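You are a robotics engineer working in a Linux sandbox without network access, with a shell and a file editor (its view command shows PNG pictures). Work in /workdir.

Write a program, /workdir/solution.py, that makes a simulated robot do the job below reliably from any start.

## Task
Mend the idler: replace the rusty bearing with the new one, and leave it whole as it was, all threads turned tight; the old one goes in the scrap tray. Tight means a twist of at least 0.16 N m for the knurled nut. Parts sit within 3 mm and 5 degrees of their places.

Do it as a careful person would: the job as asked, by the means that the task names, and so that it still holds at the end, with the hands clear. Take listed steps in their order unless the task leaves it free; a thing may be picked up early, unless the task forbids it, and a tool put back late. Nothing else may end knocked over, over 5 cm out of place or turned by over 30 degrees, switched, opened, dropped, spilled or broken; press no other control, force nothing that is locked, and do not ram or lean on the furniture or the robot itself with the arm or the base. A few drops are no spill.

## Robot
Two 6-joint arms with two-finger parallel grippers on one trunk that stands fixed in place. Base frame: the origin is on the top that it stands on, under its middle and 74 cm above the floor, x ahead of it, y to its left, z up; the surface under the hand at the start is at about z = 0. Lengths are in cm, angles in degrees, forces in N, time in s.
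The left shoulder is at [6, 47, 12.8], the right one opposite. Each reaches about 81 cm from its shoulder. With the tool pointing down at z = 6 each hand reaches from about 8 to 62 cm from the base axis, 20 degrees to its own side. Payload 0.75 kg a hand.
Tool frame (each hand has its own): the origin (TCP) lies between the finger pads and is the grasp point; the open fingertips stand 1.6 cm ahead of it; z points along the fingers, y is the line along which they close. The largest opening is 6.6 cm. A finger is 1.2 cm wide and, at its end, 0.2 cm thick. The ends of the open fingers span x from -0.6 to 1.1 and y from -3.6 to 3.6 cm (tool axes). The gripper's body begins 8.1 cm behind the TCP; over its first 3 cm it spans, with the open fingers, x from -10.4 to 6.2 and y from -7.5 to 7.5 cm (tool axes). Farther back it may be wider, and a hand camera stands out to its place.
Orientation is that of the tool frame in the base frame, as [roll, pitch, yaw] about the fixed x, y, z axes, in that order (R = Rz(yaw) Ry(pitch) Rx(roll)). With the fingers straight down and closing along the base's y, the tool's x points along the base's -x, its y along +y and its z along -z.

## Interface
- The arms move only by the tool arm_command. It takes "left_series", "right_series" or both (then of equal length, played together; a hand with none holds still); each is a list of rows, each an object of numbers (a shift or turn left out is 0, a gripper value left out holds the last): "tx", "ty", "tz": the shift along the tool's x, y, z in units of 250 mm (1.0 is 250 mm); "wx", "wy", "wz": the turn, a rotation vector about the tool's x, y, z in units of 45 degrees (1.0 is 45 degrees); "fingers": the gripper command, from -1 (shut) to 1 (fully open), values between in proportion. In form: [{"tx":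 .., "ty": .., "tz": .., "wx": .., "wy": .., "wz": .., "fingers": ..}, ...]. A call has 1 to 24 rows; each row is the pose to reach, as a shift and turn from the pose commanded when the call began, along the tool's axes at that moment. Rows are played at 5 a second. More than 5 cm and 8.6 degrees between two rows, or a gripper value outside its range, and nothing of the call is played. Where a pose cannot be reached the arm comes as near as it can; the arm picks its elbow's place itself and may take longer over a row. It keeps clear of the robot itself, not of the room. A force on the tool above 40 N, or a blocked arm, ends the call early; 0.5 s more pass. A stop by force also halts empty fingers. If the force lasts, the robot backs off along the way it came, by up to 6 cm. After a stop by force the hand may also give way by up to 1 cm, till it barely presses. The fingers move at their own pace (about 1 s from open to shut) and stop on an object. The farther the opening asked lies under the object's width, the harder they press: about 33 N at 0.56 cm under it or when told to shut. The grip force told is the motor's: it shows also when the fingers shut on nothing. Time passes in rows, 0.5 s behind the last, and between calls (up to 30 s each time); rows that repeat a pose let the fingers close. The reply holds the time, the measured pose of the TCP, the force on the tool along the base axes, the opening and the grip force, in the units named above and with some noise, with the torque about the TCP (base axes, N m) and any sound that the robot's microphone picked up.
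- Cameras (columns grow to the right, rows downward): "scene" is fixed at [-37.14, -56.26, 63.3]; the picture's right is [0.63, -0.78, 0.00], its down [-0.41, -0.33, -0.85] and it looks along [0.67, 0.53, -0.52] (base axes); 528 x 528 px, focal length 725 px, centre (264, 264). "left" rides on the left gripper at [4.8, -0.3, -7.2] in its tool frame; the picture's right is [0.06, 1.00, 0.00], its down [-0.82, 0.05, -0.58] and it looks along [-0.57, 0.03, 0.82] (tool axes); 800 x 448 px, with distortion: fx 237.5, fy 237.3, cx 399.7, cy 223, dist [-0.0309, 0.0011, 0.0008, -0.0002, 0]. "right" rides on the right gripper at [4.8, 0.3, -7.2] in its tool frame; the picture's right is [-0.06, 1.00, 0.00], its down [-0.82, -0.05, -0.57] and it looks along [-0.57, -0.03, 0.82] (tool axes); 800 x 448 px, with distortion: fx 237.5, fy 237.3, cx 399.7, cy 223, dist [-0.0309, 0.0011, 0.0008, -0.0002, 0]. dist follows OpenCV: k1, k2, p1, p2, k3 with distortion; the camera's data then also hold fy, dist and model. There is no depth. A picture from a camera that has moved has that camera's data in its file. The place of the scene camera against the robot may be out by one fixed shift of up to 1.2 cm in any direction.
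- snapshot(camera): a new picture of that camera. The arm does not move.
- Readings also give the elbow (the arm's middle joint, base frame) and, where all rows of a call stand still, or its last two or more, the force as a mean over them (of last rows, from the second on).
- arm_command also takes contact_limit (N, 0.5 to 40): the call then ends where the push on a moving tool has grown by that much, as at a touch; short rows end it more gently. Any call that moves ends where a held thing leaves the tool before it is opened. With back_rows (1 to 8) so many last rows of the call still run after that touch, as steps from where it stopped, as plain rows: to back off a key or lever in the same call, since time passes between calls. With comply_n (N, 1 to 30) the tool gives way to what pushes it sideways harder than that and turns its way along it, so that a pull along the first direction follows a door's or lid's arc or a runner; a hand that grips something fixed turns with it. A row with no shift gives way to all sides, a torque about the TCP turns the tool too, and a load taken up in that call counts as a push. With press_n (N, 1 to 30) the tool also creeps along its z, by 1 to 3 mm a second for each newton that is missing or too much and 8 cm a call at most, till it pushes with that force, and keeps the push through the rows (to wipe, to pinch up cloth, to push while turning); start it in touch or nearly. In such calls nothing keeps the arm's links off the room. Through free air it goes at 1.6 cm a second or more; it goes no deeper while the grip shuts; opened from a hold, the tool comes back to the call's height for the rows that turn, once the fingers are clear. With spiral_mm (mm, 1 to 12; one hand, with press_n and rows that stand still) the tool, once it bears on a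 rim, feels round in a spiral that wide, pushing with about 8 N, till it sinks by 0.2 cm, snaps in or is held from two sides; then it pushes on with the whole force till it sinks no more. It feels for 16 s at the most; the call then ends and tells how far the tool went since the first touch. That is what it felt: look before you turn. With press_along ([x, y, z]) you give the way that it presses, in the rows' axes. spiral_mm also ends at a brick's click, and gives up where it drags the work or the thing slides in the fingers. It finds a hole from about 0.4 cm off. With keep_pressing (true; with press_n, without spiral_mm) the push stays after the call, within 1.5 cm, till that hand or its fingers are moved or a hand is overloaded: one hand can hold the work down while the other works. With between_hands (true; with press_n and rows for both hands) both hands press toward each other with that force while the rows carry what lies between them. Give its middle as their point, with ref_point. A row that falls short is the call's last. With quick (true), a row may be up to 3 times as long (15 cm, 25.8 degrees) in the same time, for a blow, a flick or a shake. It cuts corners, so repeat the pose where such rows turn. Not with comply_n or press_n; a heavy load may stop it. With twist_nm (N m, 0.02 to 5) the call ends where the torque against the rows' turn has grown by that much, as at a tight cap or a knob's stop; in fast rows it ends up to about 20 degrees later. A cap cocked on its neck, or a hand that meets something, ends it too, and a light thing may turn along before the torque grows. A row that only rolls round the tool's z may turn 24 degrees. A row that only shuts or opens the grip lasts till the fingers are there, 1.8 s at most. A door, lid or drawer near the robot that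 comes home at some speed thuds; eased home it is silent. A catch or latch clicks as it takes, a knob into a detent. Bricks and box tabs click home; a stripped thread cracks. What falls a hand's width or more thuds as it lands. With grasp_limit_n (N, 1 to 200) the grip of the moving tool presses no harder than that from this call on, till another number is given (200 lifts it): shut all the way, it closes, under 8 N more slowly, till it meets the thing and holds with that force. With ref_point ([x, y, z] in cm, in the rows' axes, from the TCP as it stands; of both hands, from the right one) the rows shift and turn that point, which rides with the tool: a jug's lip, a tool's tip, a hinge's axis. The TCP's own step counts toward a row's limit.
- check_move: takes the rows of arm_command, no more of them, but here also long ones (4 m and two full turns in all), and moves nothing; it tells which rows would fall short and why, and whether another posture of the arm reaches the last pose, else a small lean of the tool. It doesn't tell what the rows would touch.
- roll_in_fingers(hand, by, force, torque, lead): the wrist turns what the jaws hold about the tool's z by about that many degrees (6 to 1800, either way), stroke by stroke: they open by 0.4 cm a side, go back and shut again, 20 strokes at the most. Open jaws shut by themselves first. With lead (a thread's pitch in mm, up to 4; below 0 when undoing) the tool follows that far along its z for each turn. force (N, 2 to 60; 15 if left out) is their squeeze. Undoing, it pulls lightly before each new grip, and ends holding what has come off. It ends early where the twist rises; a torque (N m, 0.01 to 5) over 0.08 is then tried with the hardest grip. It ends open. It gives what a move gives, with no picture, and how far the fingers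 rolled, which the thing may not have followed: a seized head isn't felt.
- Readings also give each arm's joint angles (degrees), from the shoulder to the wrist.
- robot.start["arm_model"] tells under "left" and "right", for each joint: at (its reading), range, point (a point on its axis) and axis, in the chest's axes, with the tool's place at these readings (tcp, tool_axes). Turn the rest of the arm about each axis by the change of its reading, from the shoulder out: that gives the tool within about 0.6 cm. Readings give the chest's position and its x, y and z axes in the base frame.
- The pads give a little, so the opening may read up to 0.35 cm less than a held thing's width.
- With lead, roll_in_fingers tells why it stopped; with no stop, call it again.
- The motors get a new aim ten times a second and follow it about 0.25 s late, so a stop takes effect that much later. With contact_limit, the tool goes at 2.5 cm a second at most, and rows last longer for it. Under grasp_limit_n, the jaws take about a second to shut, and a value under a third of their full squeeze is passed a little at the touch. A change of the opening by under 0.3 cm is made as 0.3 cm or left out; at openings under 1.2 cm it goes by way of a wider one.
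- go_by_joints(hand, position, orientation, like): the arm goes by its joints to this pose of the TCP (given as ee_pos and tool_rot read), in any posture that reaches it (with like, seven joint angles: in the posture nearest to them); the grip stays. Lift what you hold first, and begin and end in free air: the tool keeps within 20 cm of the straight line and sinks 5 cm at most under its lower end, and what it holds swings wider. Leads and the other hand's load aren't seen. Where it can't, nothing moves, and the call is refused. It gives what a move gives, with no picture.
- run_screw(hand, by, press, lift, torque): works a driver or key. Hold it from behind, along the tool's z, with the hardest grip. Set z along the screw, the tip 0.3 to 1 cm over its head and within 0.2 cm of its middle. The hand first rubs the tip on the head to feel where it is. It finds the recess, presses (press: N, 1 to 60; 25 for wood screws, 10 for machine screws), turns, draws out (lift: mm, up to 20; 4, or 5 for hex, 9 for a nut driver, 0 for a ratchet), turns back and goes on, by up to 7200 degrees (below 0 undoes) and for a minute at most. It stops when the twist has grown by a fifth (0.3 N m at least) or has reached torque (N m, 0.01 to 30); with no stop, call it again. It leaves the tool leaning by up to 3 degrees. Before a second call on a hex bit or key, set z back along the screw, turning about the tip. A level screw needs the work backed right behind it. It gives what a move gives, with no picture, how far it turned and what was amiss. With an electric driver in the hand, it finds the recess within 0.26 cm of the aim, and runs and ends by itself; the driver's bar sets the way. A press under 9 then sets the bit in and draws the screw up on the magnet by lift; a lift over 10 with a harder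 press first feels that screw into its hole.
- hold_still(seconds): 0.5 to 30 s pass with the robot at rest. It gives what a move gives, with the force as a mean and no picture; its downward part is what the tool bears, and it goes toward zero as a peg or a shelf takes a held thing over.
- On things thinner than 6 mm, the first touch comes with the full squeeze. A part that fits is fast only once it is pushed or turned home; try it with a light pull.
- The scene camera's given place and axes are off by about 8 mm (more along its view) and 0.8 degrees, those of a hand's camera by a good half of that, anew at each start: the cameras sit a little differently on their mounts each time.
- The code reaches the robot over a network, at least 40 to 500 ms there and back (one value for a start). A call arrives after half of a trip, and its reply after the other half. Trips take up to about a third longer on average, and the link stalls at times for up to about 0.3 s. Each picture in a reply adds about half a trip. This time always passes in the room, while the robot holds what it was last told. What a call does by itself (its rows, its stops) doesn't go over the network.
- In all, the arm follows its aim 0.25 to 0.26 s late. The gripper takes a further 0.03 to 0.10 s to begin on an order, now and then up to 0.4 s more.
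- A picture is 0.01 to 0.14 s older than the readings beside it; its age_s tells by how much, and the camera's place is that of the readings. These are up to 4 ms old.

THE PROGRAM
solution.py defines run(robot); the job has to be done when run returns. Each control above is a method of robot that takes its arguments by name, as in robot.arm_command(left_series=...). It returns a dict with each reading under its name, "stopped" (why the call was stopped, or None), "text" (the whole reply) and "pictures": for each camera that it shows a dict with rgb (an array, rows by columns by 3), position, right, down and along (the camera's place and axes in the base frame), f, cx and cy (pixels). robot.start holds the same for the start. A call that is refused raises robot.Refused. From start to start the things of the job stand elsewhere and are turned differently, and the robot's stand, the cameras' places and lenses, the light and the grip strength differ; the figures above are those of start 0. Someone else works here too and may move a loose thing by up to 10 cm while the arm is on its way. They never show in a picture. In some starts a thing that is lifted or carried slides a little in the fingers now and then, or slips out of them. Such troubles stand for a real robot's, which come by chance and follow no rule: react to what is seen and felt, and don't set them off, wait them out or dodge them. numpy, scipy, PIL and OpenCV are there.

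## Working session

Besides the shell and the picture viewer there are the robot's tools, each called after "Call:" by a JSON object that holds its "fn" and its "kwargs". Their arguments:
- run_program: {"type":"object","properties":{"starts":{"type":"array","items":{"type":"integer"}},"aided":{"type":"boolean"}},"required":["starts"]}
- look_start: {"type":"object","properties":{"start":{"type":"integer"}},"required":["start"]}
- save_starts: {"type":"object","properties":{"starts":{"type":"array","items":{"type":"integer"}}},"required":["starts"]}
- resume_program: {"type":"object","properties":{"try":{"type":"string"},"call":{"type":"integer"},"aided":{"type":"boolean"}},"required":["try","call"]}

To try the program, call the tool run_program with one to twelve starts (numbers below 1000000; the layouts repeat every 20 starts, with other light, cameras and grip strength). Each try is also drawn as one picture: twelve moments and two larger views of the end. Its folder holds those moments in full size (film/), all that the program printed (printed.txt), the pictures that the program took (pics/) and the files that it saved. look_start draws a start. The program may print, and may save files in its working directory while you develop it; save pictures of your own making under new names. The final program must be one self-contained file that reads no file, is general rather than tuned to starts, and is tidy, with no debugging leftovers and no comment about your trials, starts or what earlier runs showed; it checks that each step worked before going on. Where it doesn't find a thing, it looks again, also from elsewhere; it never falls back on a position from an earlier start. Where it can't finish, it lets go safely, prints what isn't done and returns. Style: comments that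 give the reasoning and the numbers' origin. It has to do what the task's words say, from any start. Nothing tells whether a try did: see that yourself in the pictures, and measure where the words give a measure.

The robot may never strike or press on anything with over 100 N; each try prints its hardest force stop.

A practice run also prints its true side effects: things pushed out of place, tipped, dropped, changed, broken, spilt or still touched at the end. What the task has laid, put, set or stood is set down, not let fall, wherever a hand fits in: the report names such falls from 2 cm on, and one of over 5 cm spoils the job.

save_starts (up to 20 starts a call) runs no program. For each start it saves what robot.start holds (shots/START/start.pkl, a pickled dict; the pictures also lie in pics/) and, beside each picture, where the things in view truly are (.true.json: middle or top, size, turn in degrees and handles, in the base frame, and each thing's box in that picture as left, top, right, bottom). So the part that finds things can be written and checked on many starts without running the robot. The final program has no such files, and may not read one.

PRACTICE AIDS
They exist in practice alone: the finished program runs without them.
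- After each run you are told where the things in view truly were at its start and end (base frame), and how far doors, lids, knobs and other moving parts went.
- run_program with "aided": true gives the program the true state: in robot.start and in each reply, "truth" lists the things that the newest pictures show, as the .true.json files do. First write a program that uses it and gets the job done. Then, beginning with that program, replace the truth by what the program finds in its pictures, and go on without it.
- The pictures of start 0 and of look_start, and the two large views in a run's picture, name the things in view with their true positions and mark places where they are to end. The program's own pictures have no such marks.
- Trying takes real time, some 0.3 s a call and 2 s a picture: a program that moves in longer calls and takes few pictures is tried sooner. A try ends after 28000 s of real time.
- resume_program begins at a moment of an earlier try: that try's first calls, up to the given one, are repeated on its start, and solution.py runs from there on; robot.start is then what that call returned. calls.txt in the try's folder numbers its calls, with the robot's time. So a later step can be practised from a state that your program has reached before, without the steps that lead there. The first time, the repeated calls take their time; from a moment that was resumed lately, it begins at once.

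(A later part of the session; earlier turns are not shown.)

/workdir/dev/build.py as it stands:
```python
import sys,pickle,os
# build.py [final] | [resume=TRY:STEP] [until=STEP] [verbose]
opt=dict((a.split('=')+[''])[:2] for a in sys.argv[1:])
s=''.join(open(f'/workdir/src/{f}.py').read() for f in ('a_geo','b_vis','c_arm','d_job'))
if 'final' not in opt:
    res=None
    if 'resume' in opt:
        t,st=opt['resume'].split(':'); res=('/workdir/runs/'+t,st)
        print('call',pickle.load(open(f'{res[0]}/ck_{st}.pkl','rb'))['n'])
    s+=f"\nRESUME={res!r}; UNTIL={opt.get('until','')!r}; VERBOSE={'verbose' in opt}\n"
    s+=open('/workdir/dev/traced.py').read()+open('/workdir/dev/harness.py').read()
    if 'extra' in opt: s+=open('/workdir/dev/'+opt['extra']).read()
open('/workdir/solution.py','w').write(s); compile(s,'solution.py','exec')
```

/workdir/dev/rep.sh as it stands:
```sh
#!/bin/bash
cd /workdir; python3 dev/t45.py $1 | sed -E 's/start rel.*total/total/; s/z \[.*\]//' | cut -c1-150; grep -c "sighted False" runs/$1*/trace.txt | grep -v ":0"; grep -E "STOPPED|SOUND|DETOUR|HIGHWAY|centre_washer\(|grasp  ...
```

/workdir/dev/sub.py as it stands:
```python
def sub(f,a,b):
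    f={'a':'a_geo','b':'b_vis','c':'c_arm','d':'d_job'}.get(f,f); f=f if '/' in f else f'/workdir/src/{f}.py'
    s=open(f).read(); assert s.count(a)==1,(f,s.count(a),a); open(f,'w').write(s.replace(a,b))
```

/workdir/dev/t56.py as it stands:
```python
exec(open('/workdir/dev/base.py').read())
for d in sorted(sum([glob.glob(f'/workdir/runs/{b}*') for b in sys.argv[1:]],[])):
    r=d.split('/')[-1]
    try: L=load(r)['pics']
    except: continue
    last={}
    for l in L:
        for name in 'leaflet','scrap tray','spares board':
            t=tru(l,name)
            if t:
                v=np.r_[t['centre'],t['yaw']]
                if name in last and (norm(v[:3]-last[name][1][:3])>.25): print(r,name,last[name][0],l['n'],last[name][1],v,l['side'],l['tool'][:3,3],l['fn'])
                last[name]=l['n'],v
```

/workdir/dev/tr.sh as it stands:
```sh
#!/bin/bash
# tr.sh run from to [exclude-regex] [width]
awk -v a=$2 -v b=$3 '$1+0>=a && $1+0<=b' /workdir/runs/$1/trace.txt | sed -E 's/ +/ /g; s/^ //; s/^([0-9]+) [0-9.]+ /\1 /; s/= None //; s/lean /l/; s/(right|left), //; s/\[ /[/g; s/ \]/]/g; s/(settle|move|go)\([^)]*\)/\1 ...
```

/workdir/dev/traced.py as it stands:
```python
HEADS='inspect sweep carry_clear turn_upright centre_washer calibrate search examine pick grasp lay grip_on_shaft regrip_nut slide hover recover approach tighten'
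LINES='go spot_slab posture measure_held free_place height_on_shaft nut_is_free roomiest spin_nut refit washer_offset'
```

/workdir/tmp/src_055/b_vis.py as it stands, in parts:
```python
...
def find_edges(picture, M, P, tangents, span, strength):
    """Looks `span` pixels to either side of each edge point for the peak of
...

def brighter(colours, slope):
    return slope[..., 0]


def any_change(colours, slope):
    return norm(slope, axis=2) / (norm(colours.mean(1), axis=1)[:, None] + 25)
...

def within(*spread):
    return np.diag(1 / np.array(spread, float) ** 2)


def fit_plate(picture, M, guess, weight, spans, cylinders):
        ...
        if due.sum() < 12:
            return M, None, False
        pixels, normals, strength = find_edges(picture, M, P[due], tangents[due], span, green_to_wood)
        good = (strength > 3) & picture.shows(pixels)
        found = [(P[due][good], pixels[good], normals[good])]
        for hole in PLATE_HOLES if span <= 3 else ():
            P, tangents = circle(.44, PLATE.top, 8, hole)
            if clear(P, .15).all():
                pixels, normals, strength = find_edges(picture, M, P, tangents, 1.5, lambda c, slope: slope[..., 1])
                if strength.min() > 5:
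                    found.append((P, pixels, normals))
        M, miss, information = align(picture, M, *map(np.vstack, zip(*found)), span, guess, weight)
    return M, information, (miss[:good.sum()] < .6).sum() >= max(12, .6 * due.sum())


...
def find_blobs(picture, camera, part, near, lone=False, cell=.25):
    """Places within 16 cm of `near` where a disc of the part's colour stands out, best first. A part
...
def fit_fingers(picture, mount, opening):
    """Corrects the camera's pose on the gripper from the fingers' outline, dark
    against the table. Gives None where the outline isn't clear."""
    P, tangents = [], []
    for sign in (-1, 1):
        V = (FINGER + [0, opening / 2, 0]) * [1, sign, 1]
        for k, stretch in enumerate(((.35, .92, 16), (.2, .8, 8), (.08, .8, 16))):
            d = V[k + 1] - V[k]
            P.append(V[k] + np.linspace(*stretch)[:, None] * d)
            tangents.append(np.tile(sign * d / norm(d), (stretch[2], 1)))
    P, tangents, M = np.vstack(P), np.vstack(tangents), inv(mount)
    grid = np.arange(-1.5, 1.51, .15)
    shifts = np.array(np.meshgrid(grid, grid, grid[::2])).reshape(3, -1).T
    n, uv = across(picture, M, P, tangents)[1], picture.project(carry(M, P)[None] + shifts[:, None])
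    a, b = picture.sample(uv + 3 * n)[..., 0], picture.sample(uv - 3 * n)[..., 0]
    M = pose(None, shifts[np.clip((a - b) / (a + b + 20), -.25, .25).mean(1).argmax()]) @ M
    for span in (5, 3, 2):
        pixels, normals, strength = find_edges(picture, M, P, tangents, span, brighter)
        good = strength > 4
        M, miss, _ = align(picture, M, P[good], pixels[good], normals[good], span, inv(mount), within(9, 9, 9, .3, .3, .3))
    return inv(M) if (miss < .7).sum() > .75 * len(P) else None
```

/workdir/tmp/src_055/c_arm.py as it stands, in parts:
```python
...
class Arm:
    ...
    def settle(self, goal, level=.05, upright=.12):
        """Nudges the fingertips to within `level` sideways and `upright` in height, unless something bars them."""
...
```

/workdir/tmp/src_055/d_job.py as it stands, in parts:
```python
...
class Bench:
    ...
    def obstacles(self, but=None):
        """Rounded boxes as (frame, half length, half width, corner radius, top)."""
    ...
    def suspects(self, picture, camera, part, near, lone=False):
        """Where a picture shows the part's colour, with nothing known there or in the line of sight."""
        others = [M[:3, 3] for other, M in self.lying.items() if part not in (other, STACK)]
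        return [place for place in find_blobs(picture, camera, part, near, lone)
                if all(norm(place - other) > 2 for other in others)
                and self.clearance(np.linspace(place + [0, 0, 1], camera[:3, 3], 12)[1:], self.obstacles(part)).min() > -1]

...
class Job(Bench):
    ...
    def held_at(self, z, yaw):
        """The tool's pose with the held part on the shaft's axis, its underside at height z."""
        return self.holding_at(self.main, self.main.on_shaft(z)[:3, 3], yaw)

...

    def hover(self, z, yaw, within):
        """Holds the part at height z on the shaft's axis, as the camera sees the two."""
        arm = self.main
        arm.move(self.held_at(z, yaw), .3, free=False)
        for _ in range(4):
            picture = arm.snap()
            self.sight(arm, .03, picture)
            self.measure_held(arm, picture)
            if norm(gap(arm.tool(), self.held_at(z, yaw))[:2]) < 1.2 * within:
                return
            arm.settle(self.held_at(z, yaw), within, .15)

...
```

Call:
{"fn": "run_program", "kwargs": {"starts": [312,391,366,364,416,402,365,359,377,361,336,334], "aided": true}}

```text
start 312: the program ran to its end; ended at 945 s after 541 calls; force stops 0; side effects: none; picture: runs/061_start312/film.png
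truly, at the start (base frame, cm): idler bracket middle [26.5, 7.8, 5.5], turned -112.0 degrees; new bearing middle [27.2, 28.1, 1.5], turned -140.0 degrees; step pulley middle [26.5, 7.8, 6.4], turned -112.0 degrees; flanged bush middle [26.5, 7.8, 8.4], turned -112.0 degrees; end washer middle [26.5, 7.8, 9.9], turned -112.0 degrees; knurled nut middle [26.5, 7.8, 10.9], turned -112.0 degrees; scrap top [33.7, -26.7, 0.4], turned -75.0 degrees; pulley leaflet middle [50.0, 8.9, 13.3], turned -83.0 degrees; spares board middle [26.8, 31.6, 0.8], turned -95.0 degrees; scrap tray middle [33.7, -26.7, 1.3], turned -75.0 degrees
truly, at the end (base frame, cm): idler bracket middle [26.1, 7.8, 5.5], turned -116.0 degrees; step pulley middle [26.1, 7.8, 6.4], turned -121.0 degrees; flanged bush middle [26.1, 7.8, 8.4], turned -121.0 degrees; end washer middle [26.2, 7.8, 9.9], turned -120.0 degrees; knurled nut middle [26.1, 7.8, 10.9], turned -78.0 degrees; rusty bearing middle [33.6, -26.6, 1.0], turned 175.0 degrees; scrap top [33.7, -26.7, 0.4], turned -75.0 degrees; spares board middle [26.8, 31.6, 0.8], turned -95.0 degrees; scrap tray middle [33.7, -26.7, 1.3], turned -75.0 degrees; pulley leaflet middle [50.0, 8.9, 13.3], turned -83.0 degrees
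survey@0 nutoff@33 stackoff@144 scrap@194 [255: the rusty bearing slipped out of the right hand] newon@301 stackon@385 nuton@438 rest@540 DONE 541 944.4 left wall 2343 cpu 12

start 391: the program ran to its end; ended at 902 s after 527 calls; force stops 0; side effects: none; picture: runs/061_start391/film.png
truly, at the start (base frame, cm): idler bracket middle [23.7, 5.9, 5.5], turned -80.0 degrees; new bearing middle [36.2, 37.6, 1.5], turned 79.0 degrees; step pulley middle [23.7, 5.9, 6.4], turned -80.0 degrees; flanged bush middle [23.7, 5.9, 8.4], turned -80.0 degrees; end washer middle [23.7, 5.9, 9.9], turned -80.0 degrees; knurled nut middle [23.7, 5.9, 10.9], turned -80.0 degrees; scrap top [37.9, -28.4, 0.4], turned -99.0 degrees; pulley leaflet middle [54.4, 17.0, 13.3], turned -89.0 degrees; scrap tray middle [37.9, -28.4, 1.3], turned -99.0 degrees; spares board middle [34.0, 34.7, 0.8], turned -88.0 degrees
truly, at the end (base frame, cm): idler bracket middle [23.7, 6.0, 5.5], turned -80.0 degrees; step pulley middle [23.7, 6.0, 6.4], turned -85.0 degrees; flanged bush middle [23.7, 6.0, 8.4], turned -85.0 degrees; end washer middle [23.7, 6.0, 9.9], turned -84.0 degrees; knurled nut middle [23.7, 6.0, 10.9], turned -47.0 degrees; rusty bearing middle [38.1, -28.1, 1.0], turned 174.0 degrees; scrap top [37.9, -28.4, 0.4], turned -99.0 degrees; spares board middle [34.0, 34.6, 0.8], turned -88.0 degrees; scrap tray middle [37.9, -28.4, 1.3], turned -99.0 degrees; pulley leaflet middle [54.4, 17.0, 13.3], turned -89.0 degrees
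survey@0 nutoff@33 stackoff@155 scrap@204 newon@291 stackon@362 nuton@423 rest@525 DONE 527 902.0 left wall 2287 cpu 12

start 366: the program ran to its end; ended at 932 s after 534 calls; force stops 0; side effects: none; picture: runs/061_start366/film.png
truly, at the start (base frame, cm): idler bracket middle [23.3, 1.7, 5.5], turned -159.0 degrees; new bearing middle [34.4, 37.9, 1.5], turned -13.0 degrees; step pulley middle [23.3, 1.7, 6.4], turned -159.0 degrees; end washer middle [23.3, 1.7, 9.9], turned -159.0 degrees; knurled nut middle [23.3, 1.7, 10.9], turned -159.0 degrees; scrap top [29.8, -23.5, 0.4], turned -92.0 degrees; pulley leaflet middle [49.3, -1.4, 13.3], turned -89.0 degrees; scrap tray middle [29.8, -23.5, 1.3], turned -92.0 degrees; spares board middle [30.0, 36.5, 0.8], turned -91.0 degrees
truly, at the end (base frame, cm): idler bracket middle [23.3, 1.8, 5.5], turned -160.0 degrees; step pulley middle [23.3, 1.8, 6.4], turned -159.0 degrees; end washer middle [23.3, 1.8, 9.9], turned -159.0 degrees; knurled nut middle [23.3, 1.8, 10.9], turned -160.0 degrees; rusty bearing middle [30.2, -23.5, 1.0], turned 101.0 degrees; scrap top [29.8, -23.5, 0.4], turned -92.0 degrees; spares board middle [30.0, 36.5, 0.8], turned -91.0 degrees; scrap tray middle [29.8, -23.5, 1.3], turned -92.0 degrees; pulley leaflet middle [49.3, -1.4, 13.3], turned -89.0 degrees
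survey@0 nutoff@33 stackoff@148 scrap@206 newon@304 stackon@371 nuton@434 rest@532 DONE 534 932.4 left wall 2441 cpu 12

start 364: the program ran to its end; ended at 895 s after 521 calls; force stops 0; side effects: none; picture: runs/061_start364/film.png
truly, at the start (base frame, cm): idler bracket middle [22.0, 5.2, 5.5], turned -102.0 degrees; new bearing middle [37.7, 40.6, 1.5], turned 142.0 degrees; step pulley middle [22.0, 5.2, 6.4], turned -102.0 degrees; flanged bush middle [22.0, 5.2, 8.4], turned -102.0 degrees; end washer middle [22.0, 5.2, 9.9], turned -102.0 degrees; knurled nut middle [22.0, 5.2, 10.9], turned -102.0 degrees; scrap top [41.9, -18.9, 0.4], turned -61.0 degrees; scrap tray middle [41.9, -18.9, 1.3], turned -61.0 degrees; pulley leaflet middle [57.7, 8.7, 13.3], turned -86.0 degrees; spares board middle [36.6, 34.6, 0.8], turned -70.0 degrees
truly, at the end (base frame, cm): idler bracket middle [22.2, 5.4, 5.5], turned -99.0 degrees; step pulley middle [22.3, 5.4, 6.4], turned -101.0 degrees; flanged bush middle [22.3, 5.4, 8.4], turned -101.0 degrees; end washer middle [22.2, 5.5, 9.9], turned -100.0 degrees; knurled nut middle [22.2, 5.4, 10.9], turned -69.0 degrees; rusty bearing middle [41.9, -18.9, 1.0], turned -110.0 degrees; scrap top [41.9, -18.9, 0.4], turned -60.0 degrees; spares board middle [36.6, 34.6, 0.8], turned -70.0 degrees; scrap tray middle [41.9, -18.9, 1.3], turned -60.0 degrees; pulley leaflet middle [57.7, 8.7, 13.3], turned -86.0 degrees
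survey@0 nutoff@33 stackoff@134 scrap@186 newon@282 stackon@347 nuton@412 rest@520 DONE 521 894.8 left wall 2289 cpu 11

start 416: the program ran to its end; ended at 986 s after 496 calls; force stops 0; side effects: none; picture: runs/061_start416/film.png
truly, at the start (base frame, cm): idler bracket middle [15.0, -5.7, 5.5], turned -137.0 degrees; new bearing middle [25.0, 35.5, 1.0], turned -164.0 degrees; step pulley middle [15.0, -5.7, 6.4], turned -137.0 degrees; flanged bush middle [15.0, -5.7, 8.4], turned -137.0 degrees; end washer middle [15.0, -5.7, 9.9], turned -137.0 degrees; knurled nut middle [15.0, -5.7, 10.9], turned -137.0 degrees; scrap top [25.7, -26.3, 0.4], turned -91.0 degrees; scrap tray middle [25.7, -26.3, 1.3], turned -91.0 degrees; spares board middle [33.4, 32.3, 0.8], turned -66.0 degrees; pulley leaflet middle [48.4, -12.4, 13.3], turned -92.0 degrees
truly, at the end (base frame, cm): idler bracket middle [14.5, -5.7, 5.5], turned -132.0 degrees; new bearing middle [14.4, -5.8, 3.4], turned 119.0 degrees; step pulley middle [14.4, -5.7, 6.4], turned -132.0 degrees; flanged bush middle [14.4, -5.7, 8.4], turned -132.0 degrees; end washer middle [14.4, -5.7, 9.9], turned -131.0 degrees; knurled nut middle [14.5, -5.7, 10.9], turned -87.0 degrees; rusty bearing middle [26.2, -26.3, 1.0], turned 147.0 degrees; scrap top [25.7, -26.3, 0.4], turned -91.0 degrees; spares board middle [33.4, 32.3, 0.8], turned -66.0 degrees; scrap tray middle [25.7, -26.3, 1.3], turned -91.0 degrees; pulley leaflet middle [48.4, -12.4, 13.3], turned -92.0 degrees
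survey@0 nutoff@32 stackoff@115 scrap@162 newon@213 stackon@327 nuton@385 rest@494 DONE 496 985.9 right wall 2592 cpu 12

start 402: the program ran to its end; ended at 1029 s after 543 calls; force stops 0; side effects: none; picture: runs/061_start402/film.png
truly, at the start (base frame, cm): idler bracket middle [19.1, -6.1, 5.5], turned -112.0 degrees; new bearing middle [27.9, 32.7, 1.5], turned 116.0 degrees; step pulley middle [19.1, -6.1, 6.4], turned -112.0 degrees; flanged bush middle [19.1, -6.1, 8.4], turned -112.0 degrees; end washer middle [19.1, -6.1, 9.9], turned -112.0 degrees; knurled nut middle [19.1, -6.1, 10.9], turned -112.0 degrees; scrap top [23.8, -25.4, 0.4], turned -63.0 degrees; spares board middle [27.3, 38.4, 0.8], turned -67.0 degrees; scrap tray middle [23.8, -25.4, 1.3], turned -63.0 degrees
truly, at the end (base frame, cm): idler bracket middle [19.1, -6.1, 5.5], turned -112.0 degrees; new bearing middle [19.1, -6.1, 3.4], turned -179.0 degrees; step pulley middle [19.2, -6.1, 6.4], turned -113.0 degrees; flanged bush middle [19.1, -6.1, 8.4], turned -113.0 degrees; end washer middle [19.1, -6.1, 9.9], turned -112.0 degrees; knurled nut middle [19.1, -6.1, 10.9], turned -50.0 degrees; rusty bearing middle [24.2, -25.2, 1.0], turned -147.0 degrees; scrap top [23.8, -25.4, 0.4], turned -63.0 degrees; spares board middle [27.3, 38.4, 0.8], turned -67.0 degrees; scrap tray middle [23.8, -25.4, 1.3], turned -63.0 degrees; pulley leaflet middle [45.4, 4.1, 13.3], turned -94.0 degrees
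survey@0 nutoff@32 stackoff@153 scrap@207 newon@265 stackon@374 nuton@448 rest@541 DONE 543 1028.5 right wall 2641 cpu 12

start 365: the program ran to its end; ended at 1021 s after 602 calls; force stops 0; side effects: none; picture: runs/061_start365/film.png
truly, at the start (base frame, cm): idler bracket middle [41.0, 4.7, 5.5], turned -57.0 degrees; new bearing middle [38.3, 35.3, 1.5], turned -165.0 degrees; step pulley middle [41.0, 4.7, 6.4], turned -57.0 degrees; flanged bush middle [41.0, 4.7, 8.4], turned -57.0 degrees; end washer middle [41.0, 4.7, 9.9], turned -57.0 degrees; knurled nut middle [41.0, 4.7, 10.9], turned -57.0 degrees; scrap top [42.2, -27.1, 0.4], turned -122.0 degrees; scrap tray middle [42.2, -27.1, 1.3], turned -122.0 degrees; spares board middle [38.6, 37.6, 0.8], turned -123.0 degrees; pulley leaflet middle [62.3, 1.2, 13.3], turned -87.0 degrees
truly, at the end (base frame, cm): idler bracket middle [40.9, 4.7, 5.5], turned -58.0 degrees; step pulley middle [40.9, 4.7, 6.4], turned -57.0 degrees; flanged bush middle [40.8, 4.7, 8.4], turned -57.0 degrees; end washer middle [40.9, 4.8, 9.9], turned -57.0 degrees; knurled nut middle [40.9, 4.7, 10.9], turned 141.0 degrees; rusty bearing middle [42.1, -27.1, 1.0], turned -155.0 degrees; scrap top [42.2, -27.1, 0.4], turned -122.0 degrees; spares board middle [38.6, 37.6, 0.8], turned -123.0 degrees; scrap tray middle [42.2, -27.1, 1.3], turned -122.0 degrees
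survey@0 nutoff@36 stackoff@162 scrap@203 newon@310 stackon@404 nuton@480 rest@600 DONE 602 1020.9 left wall 2524 cpu 12

start 359: the program ran to its end; ended at 985 s after 526 calls; force stops 0; side effects: none; picture: runs/061_start359/film.png
truly, at the start (base frame, cm): idler bracket middle [32.6, 11.2, 5.5], turned -132.0 degrees; new bearing middle [33.8, 39.5, 1.5], turned -139.0 degrees; step pulley middle [32.6, 11.2, 6.4], turned -132.0 degrees; flanged bush middle [32.6, 11.2, 8.4], turned -132.0 degrees; end washer middle [32.6, 11.2, 9.9], turned -132.0 degrees; knurled nut middle [32.6, 11.2, 10.9], turned -132.0 degrees; scrap top [34.6, -28.9, 0.4], turned -61.0 degrees; pulley leaflet middle [54.4, 9.7, 13.3], turned -90.0 degrees; spares board middle [31.9, 36.9, 0.8], turned -104.0 degrees; scrap tray middle [34.6, -28.9, 1.3], turned -61.0 degrees
truly, at the end (base frame, cm): idler bracket middle [32.6, 11.2, 5.5], turned -132.0 degrees; step pulley middle [32.6, 11.2, 6.4], turned -132.0 degrees; flanged bush middle [32.6, 11.2, 8.4], turned -132.0 degrees; end washer middle [32.6, 11.2, 9.9], turned -132.0 degrees; knurled nut middle [32.6, 11.2, 10.9], turned -102.0 degrees; rusty bearing middle [34.6, -28.8, 1.0], turned 175.0 degrees; scrap top [34.6, -28.9, 0.4], turned -60.0 degrees; spares board middle [31.9, 36.9, 0.8], turned -104.0 degrees; scrap tray middle [34.6, -28.9, 1.3], turned -60.0 degrees; pulley leaflet middle [54.4, 9.7, 13.3], turned -90.0 degrees
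survey@0 nutoff@34 stackoff@134 scrap@189 newon@273 stackon@330 nuton@391 rest@525 DONE 526 985.2 left wall 2519 cpu 11

start 377: the program ran to its end; ended at 1045 s after 544 calls; force stops 0; side effects: none; picture: runs/061_start377/film.png
truly, at the start (base frame, cm): idler bracket middle [16.6, 8.7, 5.5], turned -113.0 degrees; new bearing middle [29.5, 28.7, 1.1], turned 31.0 degrees; step pulley middle [16.6, 8.7, 6.4], turned -113.0 degrees; end washer middle [16.6, 8.7, 9.9], turned -113.0 degrees; knurled nut middle [16.6, 8.7, 10.9], turned -113.0 degrees; scrap top [38.2, -28.5, 0.4], turned -85.0 degrees; pulley leaflet middle [52.5, 10.6, 13.3], turned -91.0 degrees; spares board middle [35.2, 31.1, 0.8], turned -86.0 degrees; scrap tray middle [38.2, -28.5, 1.3], turned -85.0 degrees
truly, at the end (base frame, cm): idler bracket middle [16.3, 8.7, 5.5], turned -116.0 degrees; step pulley middle [16.3, 8.7, 6.4], turned -102.0 degrees; end washer middle [16.3, 8.7, 9.9], turned -102.0 degrees; knurled nut middle [16.3, 8.7, 10.9], turned -89.0 degrees; rusty bearing middle [38.2, -28.4, 1.0], turned -153.0 degrees; scrap top [38.2, -28.5, 0.4], turned -85.0 degrees; spares board middle [35.2, 31.1, 0.8], turned -86.0 degrees; scrap tray middle [38.2, -28.5, 1.3], turned -85.0 degrees; pulley leaflet middle [52.5, 10.6, 13.3], turned -91.0 degrees
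survey@0 nutoff@33 stackoff@135 scrap@181 newon@274 stackon@382 nuton@439 rest@543 DONE 544 1044.8 left wall 2585 cpu 12

start 361: the program ran to its end; ended at 906 s after 519 calls; force stops 0; side effects: none; picture: runs/061_start361/film.png
truly, at the start (base frame, cm): idler bracket middle [21.3, 5.1, 5.5], turned -130.0 degrees; new bearing middle [40.4, 29.0, 1.5], turned -142.0 degrees; step pulley middle [21.3, 5.1, 6.4], turned -130.0 degrees; flanged bush middle [21.3, 5.1, 8.4], turned -130.0 degrees; end washer middle [21.3, 5.1, 9.9], turned -130.0 degrees; knurled nut middle [21.3, 5.1, 10.9], turned -130.0 degrees; scrap top [32.1, -24.5, 0.4], turned -89.0 degrees; scrap tray middle [32.1, -24.5, 1.3], turned -89.0 degrees; pulley leaflet middle [55.7, -0.7, 13.3], turned -97.0 degrees; spares board middle [42.7, 35.7, 0.8], turned -86.0 degrees
truly, at the end (base frame, cm): idler bracket middle [20.6, 5.1, 5.5], turned -136.0 degrees; step pulley middle [20.6, 5.1, 6.4], turned -141.0 degrees; flanged bush middle [20.6, 5.1, 8.4], turned -141.0 degrees; end washer middle [20.7, 5.1, 9.9], turned -140.0 degrees; knurled nut middle [20.6, 5.1, 10.9], turned -92.0 degrees; rusty bearing middle [32.1, -24.3, 1.0], turned -172.0 degrees; scrap top [32.1, -24.5, 0.4], turned -89.0 degrees; spares board middle [42.7, 35.7, 0.8], turned -86.0 degrees; scrap tray middle [32.1, -24.5, 1.3], turned -89.0 degrees
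survey@0 nutoff@33 stackoff@142 scrap@195 newon@277 stackon@350 nuton@411 rest@518 DONE 519 906.1 left wall 2274 cpu 11

start 336: the program ran to its end; ended at 872 s after 527 calls; force stops 0; side effects: none; picture: runs/061_start336/film.png
truly, at the start (base frame, cm): idler bracket middle [15.0, -5.7, 5.5], turned -137.0 degrees; new bearing middle [25.0, 35.5, 1.0], turned -164.0 degrees; step pulley middle [15.0, -5.7, 6.4], turned -137.0 degrees; flanged bush middle [15.0, -5.7, 8.4], turned -137.0 degrees; end washer middle [15.0, -5.7, 9.9], turned -137.0 degrees; knurled nut middle [15.0, -5.7, 10.9], turned -137.0 degrees; scrap top [25.7, -26.3, 0.4], turned -91.0 degrees; scrap tray middle [25.7, -26.3, 1.3], turned -91.0 degrees; spares board middle [33.4, 32.3, 0.8], turned -66.0 degrees; pulley leaflet middle [48.4, -12.4, 13.3], turned -92.0 degrees
truly, at the end (base frame, cm): idler bracket middle [14.7, -5.8, 5.5], turned -135.0 degrees; new bearing middle [14.7, -5.7, 3.4], turned 119.0 degrees; step pulley middle [14.7, -5.7, 6.4], turned -140.0 degrees; flanged bush middle [14.7, -5.7, 8.4], turned -140.0 degrees; end washer middle [14.7, -5.7, 9.9], turned -138.0 degrees; knurled nut middle [14.7, -5.8, 10.9], turned -87.0 degrees; rusty bearing middle [26.1, -26.5, 1.0], turned 145.0 degrees; scrap top [25.7, -26.3, 0.4], turned -91.0 degrees; spares board middle [33.4, 32.3, 0.8], turned -66.0 degrees; scrap tray middle [25.7, -26.3, 1.3], turned -91.0 degrees; pulley leaflet middle [48.4, -12.4, 13.3], turned -92.0 degrees
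survey@0 nutoff@32 stackoff@135 scrap@189 newon@253 stackon@359 nuton@422 rest@525 DONE 527 871.9 right wall 2311 cpu 12

start 334: the program ran to its end; ended at 773 s after 463 calls; force stops 0; side effects: none; picture: runs/061_start334/film.png
truly, at the start (base frame, cm): idler bracket middle [12.7, 17.8, 5.5], turned -93.0 degrees; new bearing middle [26.8, 27.8, 1.5], turned 9.0 degrees; step pulley middle [12.7, 17.8, 6.4], turned -93.0 degrees; end washer middle [12.7, 17.8, 9.9], turned -93.0 degrees; knurled nut middle [12.7, 17.8, 10.9], turned -93.0 degrees; scrap top [16.7, -29.8, 0.4], turned -92.0 degrees; spares board middle [26.6, 35.3, 0.8], turned -117.0 degrees; scrap tray middle [16.7, -29.8, 1.3], turned -92.0 degrees
truly, at the end (base frame, cm): idler bracket middle [12.7, 17.9, 5.5], turned -92.0 degrees; step pulley middle [12.8, 17.9, 6.4], turned -98.0 degrees; end washer middle [12.8, 17.9, 9.9], turned -96.0 degrees; knurled nut middle [12.7, 17.9, 10.9], turned -21.0 degrees; rusty bearing middle [16.7, -29.5, 1.0], turned -152.0 degrees; scrap top [16.7, -29.8, 0.4], turned -92.0 degrees; spares board middle [26.6, 35.3, 0.8], turned -117.0 degrees; scrap tray middle [16.7, -29.8, 1.3], turned -92.0 degrees; pulley leaflet middle [37.4, -5.7, 13.3], turned -93.0 degrees
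survey@0 nutoff@33 stackoff@131 scrap@174 newon@255 stackon@318 nuton@373 rest@462 DONE 463 772.8 left wall 2052 cpu 11
```

```bash
cd /workdir; dev/rep.sh 061; python3 dev/t56.py 061; python3 dev/t56.py 054; cat dev/t45.py
```

```text
061_start312 total 2159.0  2.00/0.23 2.37/0.36
061_start334 total 2152.0  1.59/0.32 2.93/0.34
061_start336 total 2154.0  2.53/0.08 2.70/0.24 2.28/0.37
061_start359 total 2153.0  1.53/0.30
061_start361 total 2161.0  1.48/0.18 2.66/0.35
061_start364 total 2157.0  1.98/0.18 3.09/0.15 3.39/0.02 2.45/0.18 2.93/0.21 2.93/0.35 2.72/0.36
061_start365 total 2366.0  2.19/0.15 2.60/0.26 2.68/0.35
061_start366 total 2160.0  2.08/0.27 2.91/0.30 2.87/0.30 2.92/0.35 2.90/0.36 2.81/0.41
061_start377 total 2154.0  1.23/0.34
061_start391 total 2158.0  1.24/0.26 3.14/0.33
061_start402 total 2154.0  1.48/0.36
061_start416 total 2156.0  1.50/0.27 3.10/0.32 2.86/0.41
runs/061_start361/trace.txt:1
312: 255 465.1 STOPPED stopped in row 7 (right hand): the held thing left the tool F [-0.3, -1.2, 0.0]
361: 467 808.4 height_on_shaft(nut, 0.05) = None tip [ 0.11 -0.25 11.29] lean 0.2 q5 -165 open 4.53 Mz -0.01 
365: 195 327.9 measure_held(left) = False tip [-22.15 13.75 6.97] lean 11.6 q5 -3 open 3.20 Mz -0.01 part [-22.06 13.59 2.72]/0.7 held [ 0.68 -0. 4.19
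365: 443 760.8 measure_held(left, pic) = False tip [-0.12 -0. 14.72] lean 11.7 q5 -35 open 3.20 Mz 0.01 part [ 0.05 -0.12 9.95]/0.2 held [ 0.77 -0.07 
365: 450 768.5 measure_held(left, pic) = False tip [-0.19 0.1 14.95] lean 12.0 q5 -35 open 3.20 Mz 0.03 part [-0. -0.03 10.18]/0.6 held [ 0.77 -0.07 4
import re,glob,sys
for f in sorted(glob.glob('/workdir/runs/0*/trace.txt')):
    if f.split('/')[-2]<(sys.argv[1] if len(sys.argv)>1 else '027'): continue
    T=open(f).read()
    if '===== nuton' not in T or '===== rest' not in T: continue
    by=[float(x) for x in re.findall(r'TRUE idler bracket \[.*\] \d+ (\S+)',T)]
    if not by: continue
    S=T.split('===== nuton')[1]
    ys=[(float(z),float(y)) for z,y in re.findall(r'TRUE knurled nut \[.*, (\S+)\] \d+ (\S+)',S)]
    k=max(i for i,(z,y) in enumerate(ys) if z>11.8)
    ys=ys[k:]
    tot=0
    for (z0,a),(z1,b) in zip(ys,ys[1:]):
        d=(a-b)%360
        if d>350: d-=360
        tot+=d
    tw=re.findall(r'roll\(3, 2\) = (\S+).* Mz (\S+)',S)
    print(f.split('/')[-2],'start rel %4.0f'%((ys[0][1]-by[-1])%360),'end rel %4.0f'%((ys[-1][1]-by[-1])%360),'total',tot,'z',[z for z,_ in ys[:3]],' '.join(a+'/'+b for a,b in tw))
```

```bash
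cd /workdir && dev/tr.sh 061_start365 500 602 "sighted|settle|move|refit|height_on|grip|spin_nut|measure_held|hover|TRUE (idler|step|end|flan|rust|new|spares|scrap)|roll\(-3" 130 | head -50
```

```text
500 TRUE knurled nut [30.9, 18.1, 2.9] 0 -172.0
500 < grasp = True tip [-10.13 13.77 2.71] l0.2 q5 -3 open 2.59 Mz 0.05 part [-9.84 13.47 2.16]/0.3 
500 < pick tip [-10.13 13.77 2.71] l0.2 q5 -3 open 2.59 Mz 0.05 part [-9.84 13.47 2.16]/0.3 
503 go tip [0.09 -0.38 12.35] l0.5 q5 -163 open 2.59 Mz -0.03 part [-0.07 -0. 11.8]/0.2 
504 TRUE knurled nut [40.9, 4.7, 12.5] 1 -13.0
504 < approach = pic tip [-0. -0.43 12.3] l0.5 q5 -163 open 2.59 Mz -0.03 part [-0.16 -0.05 11.75]/0.3 
506 TRUE knurled nut [41.1, 4.8, 12.5] 1 -13.0
509 TRUE knurled nut [41.0, 4.8, 12.0] 1 -13.0
511 roll(332, 15, twist_nm=0.12) = 328.62 tip [0.18 -0.29 11.32] l0.3 q5 166 open 2.59 Mz 0.10 part [-0.14 -0.04 10.77]/0.3 
519 nut_is_free() = False tip [0.19 -0.27 11.38] l0.5 q5 166 open 2.59 Mz 0.02 part [-0.14 -0.02 10.82]/0.7 
522 TRUE knurled nut [40.9, 4.7, 11.6] 0 19.0
528 roll(332, 20, twist_nm=0.10) = 331.07 tip [0.21 -0.22 11.57] l0.6 q5 166 open 2.59 Mz 0.03 part [-0.01 -0.06 10.75]/0.4 
532 TRUE knurled nut [40.9, 4.7, 11.4] 0 48.0
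536 roll(332, 20, twist_nm=0.10) = 331.57 tip [0.26 -0.25 11.06] l0.5 q5 166 open 2.52 Mz 0.12 part [-0.04 -0.01 10.63]/0.2 
540 TRUE knurled nut [40.9, 4.7, 11.3] 0 73.0
545 roll(332, 20, twist_nm=0.10) = 331.35 tip [0.13 -0.16 11.11] l0.2 q5 166 open 2.52 Mz 0.04 part [-0.05 -0.02 10.49]/0.1 
549 TRUE knurled nut [40.9, 4.7, 11.2] 0 105.0
554 roll(332, 20, twist_nm=0.10) = 330.91 tip [0.09 -0.19 11.05] l0.5 q5 166 open 2.52 Mz 0.06 part [-0.19 0.03 10.36]/0.4 
558 TRUE knurled nut [40.9, 4.7, 11.1] 0 141.0
564 roll(332, 20, twist_nm=0.10) = 331.00 tip [0.26 -0.28 10.72] l0.5 q5 166 open 2.52 Mz 0.09 part [-0.05 -0.03 10.15]/0.4 
567 TRUE knurled nut [40.9, 4.7, 11.0] 0 175.0
576 roll(332, 14, twist_nm=0.10) = 330.88 tip [0.03 -0.09 10.82] l1.0 q5 166 open 2.52 Mz 0.08 part [-0.15 0.07 10.19]/1.0 
580 TRUE knurled nut [40.9, 4.7, 10.9] 0 -146.0
587 STOPPED stopped in row 8 (left hand): the torque grew by the amount asked; the commanded pose is now the measured one F [7.5, 
587 roll(332, 14, twist_nm=0.10) = 78.61 tip [-0.31 -0.14 10.68] l0.3 q5 -87 open 2.52 Mz -0.29 part [0.01 0.08 10.1]/0.4 STOP sto
589 roll(68.96) = 68.57 tip [-0.32 0.3 10.69] l0.4 q5 -20 open 4.50 Mz 0.01 
590 TRUE knurled nut [40.9, 4.7, 10.9] 0 142.0
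594 roll(3, 2) = 2.19 tip [0.07 -0.04 10.54] l0.3 q5 -18 open 2.48 Mz 0.15 part [-0.01 0.01 10.09]/0.2 
595 roll(3, 2) = 2.60 tip [0.1 -0.08 10.55] l0.4 q5 -16 open 2.48 Mz 0.26 part [0.03 -0.02 10.1]/0.2 
596 roll(3, 2) = 2.68 tip [0.1 -0.09 10.53] l0.3 q5 -13 open 2.48 Mz 0.35 part [0.03 -0.03 10.09]/0.2 
596 < tighten = True tip [0.1 -0.09 10.53] l0.3 q5 -13 open 2.48 Mz 0.35 part [0.03 -0.03 10.09]/0.2 
600 TRUE knurled nut [40.9, 4.7, 10.9] 0 141.0
600 ===== rest
602 go tip [-7.33 33.09 27.44] l0.9 q5 -22 open 4.46 Mz 0.01 
```

```bash
cd /workdir && python3 dev/build.py final && wc solution.py && awk 'length>120{print FILENAME":"FNR": "length": "$0}' src/*.py | cut -c1-170; python3 - <<'E'
import ast,re,collections
s=open('/workdir/solution.py').read(); t=ast.parse(s)
words=collections.Counter(re.findall(r'[A-Za-z_]\w*',s))
for n in ast.walk(t):
    if isinstance(n,(ast.FunctionDef,ast.ClassDef)) and words[n.name]<2: print('unused def',n.name)
    if isinstance(n,ast.FunctionDef):
        st={x.id for x in ast.walk(n) if isinstance(x,ast.Name) and isinstance(x.ctx,ast.Store)}|{a.arg for a in n.args.args}
        ld={x.id for x in ast.walk(n) if isinstance(x,ast.Name) and isinstance(x.ctx,ast.Load)}
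        u=st-ld-{'_'}
        if u: print('unused local',n.name,u)
for n in ast.walk(t):
    if isinstance(n,ast.Name) and n.id.isupper() and len(n.id)>2 and words[n.id]<2: print('unused const',n.id)
    if isinstance(n,ast.alias) and words[(n.asname or n.name)]<2: print('unused import',n.name)
at=collections.Counter(x.attr for x in ast.walk(t) if isinstance(x,ast.Attribute) and isinstance(x.ctx,ast.Load))
print({x.attr for x in ast.walk(t) if isinstance(x,ast.Attribute) and isinstance(x.ctx,ast.Store)}-set(at))
for c in t.body:
    if isinstance(c,ast.ClassDef): print(c.name,[f.name for f in c.body if isinstance(f,ast.FunctionDef) and not at[f.name] and f.name!='__init__'])
E
grep -n -i -E "trial|debug|truth|\bruns?\b|start [0-9]|layout|open\(|pickle" solution.py | cut -c1-150
```

```text
 1814 11738 89754 solution.py
src/b_vis.py:20: 122:              ((4.41, 0, 1.42), (3.635, 1.42, 2.87), (2.81, 2.87, 4.12), (1.605, 4.12, 6.17)), 4.35, 3.28, 3.9, 'grey', .4)
src/b_vis.py:361: 123:         M, miss, _ = align(picture, M, P[good], pixels[good], normals[good], span, inv(mount), within(9, 9, 9, .3, .3, .3))
src/c_arm.py:20: 121:         self.home = pose(pointing_down(180), [35, .8 * SHOULDER[side][1], 28])  # over everything, out of the other's way
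src/d_job.py:96: 122:         half = [(x, opening / 2 + out, z) for z, out, wide in ((0, .2, .5), (-1.5, 1, .9), (-3, 1.7, 1.4), (-6, 3.4, 2.2))
src/d_job.py:99: 122:         half += [(x, y, z) for x, z in ((-10.8, -9.6), (-8.5, -9.6), (-6, -9.6), (4, -7.5), (6, -7.5)) for y in (.8, 2.4)]
src/d_job.py:277: 123:                 and self.clearance(np.linspace(place + [0, 0, 1], camera[:3, 3], 12)[1:], self.obstacles(part)).min() > -1]
src/d_job.py:309: 126:         specks = [place for view in views for place in self.suspects(*view, part, face, True) if norm((place - face)[:2]) < 2]
unused local brighter {'colours'}
set()
Trouble []
Picture []
Arm []
Bench []
Job []
692:        commands, last, command, run = [], self.q, self.command, np.zeros(6)
698:            run = np.where(way == self.way, run, 0) + np.abs(q - last) * moves
706:            self.command = np.clip(self.command + miss * (run > .3) * np.where(np.abs(miss) > .5, .8, .3),
1213:    """Each step works from whatever state it finds, so after a mishap it is simply run again."""
1782:        """Runs a step, and after a mishap again, five times in all."""
1803:def run(robot):
```

```bash
cd /workdir && python3 - <<'E'
exec(open('/workdir/dev/sub.py').read())
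sub('b',"""(1.605, 4.12, 6.17)), 4.35, 3.28, 3.9, 'grey', .4)""","""(1.605, 4.12, 6.17)),
             4.35, 3.28, 3.9, 'grey', .4)""")
sub('b',"""    for span in (5, 3, 2):
        pixels, normals, strength = find_edges(picture, M, P, tangents, span, brighter)""","""    weight = within(9, 9, 9, .3, .3, .3)  # the camera's given axes are nearly right
    for span in (5, 3, 2):
        pixels, normals, strength = find_edges(picture, M, P, tangents, span, lambda _, slope: slope[..., 0])""")
sub('b',"span, inv(mount), within(9, 9, 9, .3, .3, .3))","span, inv(mount), weight)")
sub('b',"""def brighter(colours, slope):
    return slope[..., 0]


""","")
sub('b',"lambda c, slope: slope[..., 1]","lambda _, slope: slope[..., 1]")
sub('b','''def within(*spread):
''','''def within(*spread):
    """The weight for a pose whose shift and turn are known to these standard deviations."""
''')
sub('c',"# over everything, out of the other's way","# over everything, out of the way")
sub('c',"commands, last, command, run = ","commands, last, command, travel = ")
sub('c',"            run = np.where(way == self.way, run, 0)","            travel = np.where(way == self.way, travel, 0)")
sub('c',"miss * (run > .3)","miss * (travel > .3)")
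sub('d',"""        half = [(x, opening / 2 + out, z) for z, out, wide in ((0, .2, .5), (-1.5, 1, .9), (-3, 1.7, 1.4), (-6, 3.4, 2.2))
                for x in (-wide, wide)]
""","""        finger = (0, .2, .5), (-1.5, 1, .9), (-3, 1.7, 1.4), (-6, 3.4, 2.2)
        housings = (-10.8, -9.6), (-8.5, -9.6), (-6, -9.6), (4, -7.5), (6, -7.5)
        half = [(x, opening / 2 + out, z) for z, out, wide in finger for x in (-wide, wide)]
""")
sub('d',"for x, z in ((-10.8, -9.6), (-8.5, -9.6), (-6, -9.6), (4, -7.5), (6, -7.5)) for y","for x, z in housings for y")
sub('d',"""        return [place for place in find_blobs(picture, camera, part, near, lone)""","""        boxes = self.obstacles(part)
        return [place for place in find_blobs(picture, camera, part, near, lone)""")
sub('d',"12)[1:], self.obstacles(part)).min() > -1]","12)[1:], boxes).min() > -1]")
sub('d',"[place for view in views for place in self.suspects(*view, part, face, True) if norm((place - face)[:2]) < 2]","[P for view in views for P in self.suspects(*view, part, face, True) if norm((P - face)[:2]) < 2]")
sub('d',"def hover(self, z, yaw, within):","def hover(self, z, yaw, tolerance):")
sub('d',"< 1.2 * within:","< 1.2 * tolerance:")
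sub('d',"arm.settle(self.held_at(z, yaw), within, .15)","arm.settle(self.held_at(z, yaw), tolerance, .15)")
E
python3 dev/build.py && rm -rf tmp/src_062 && cp -r src tmp/src_062; awk 'length>120' src/*.py
```

```text
(no output)
```

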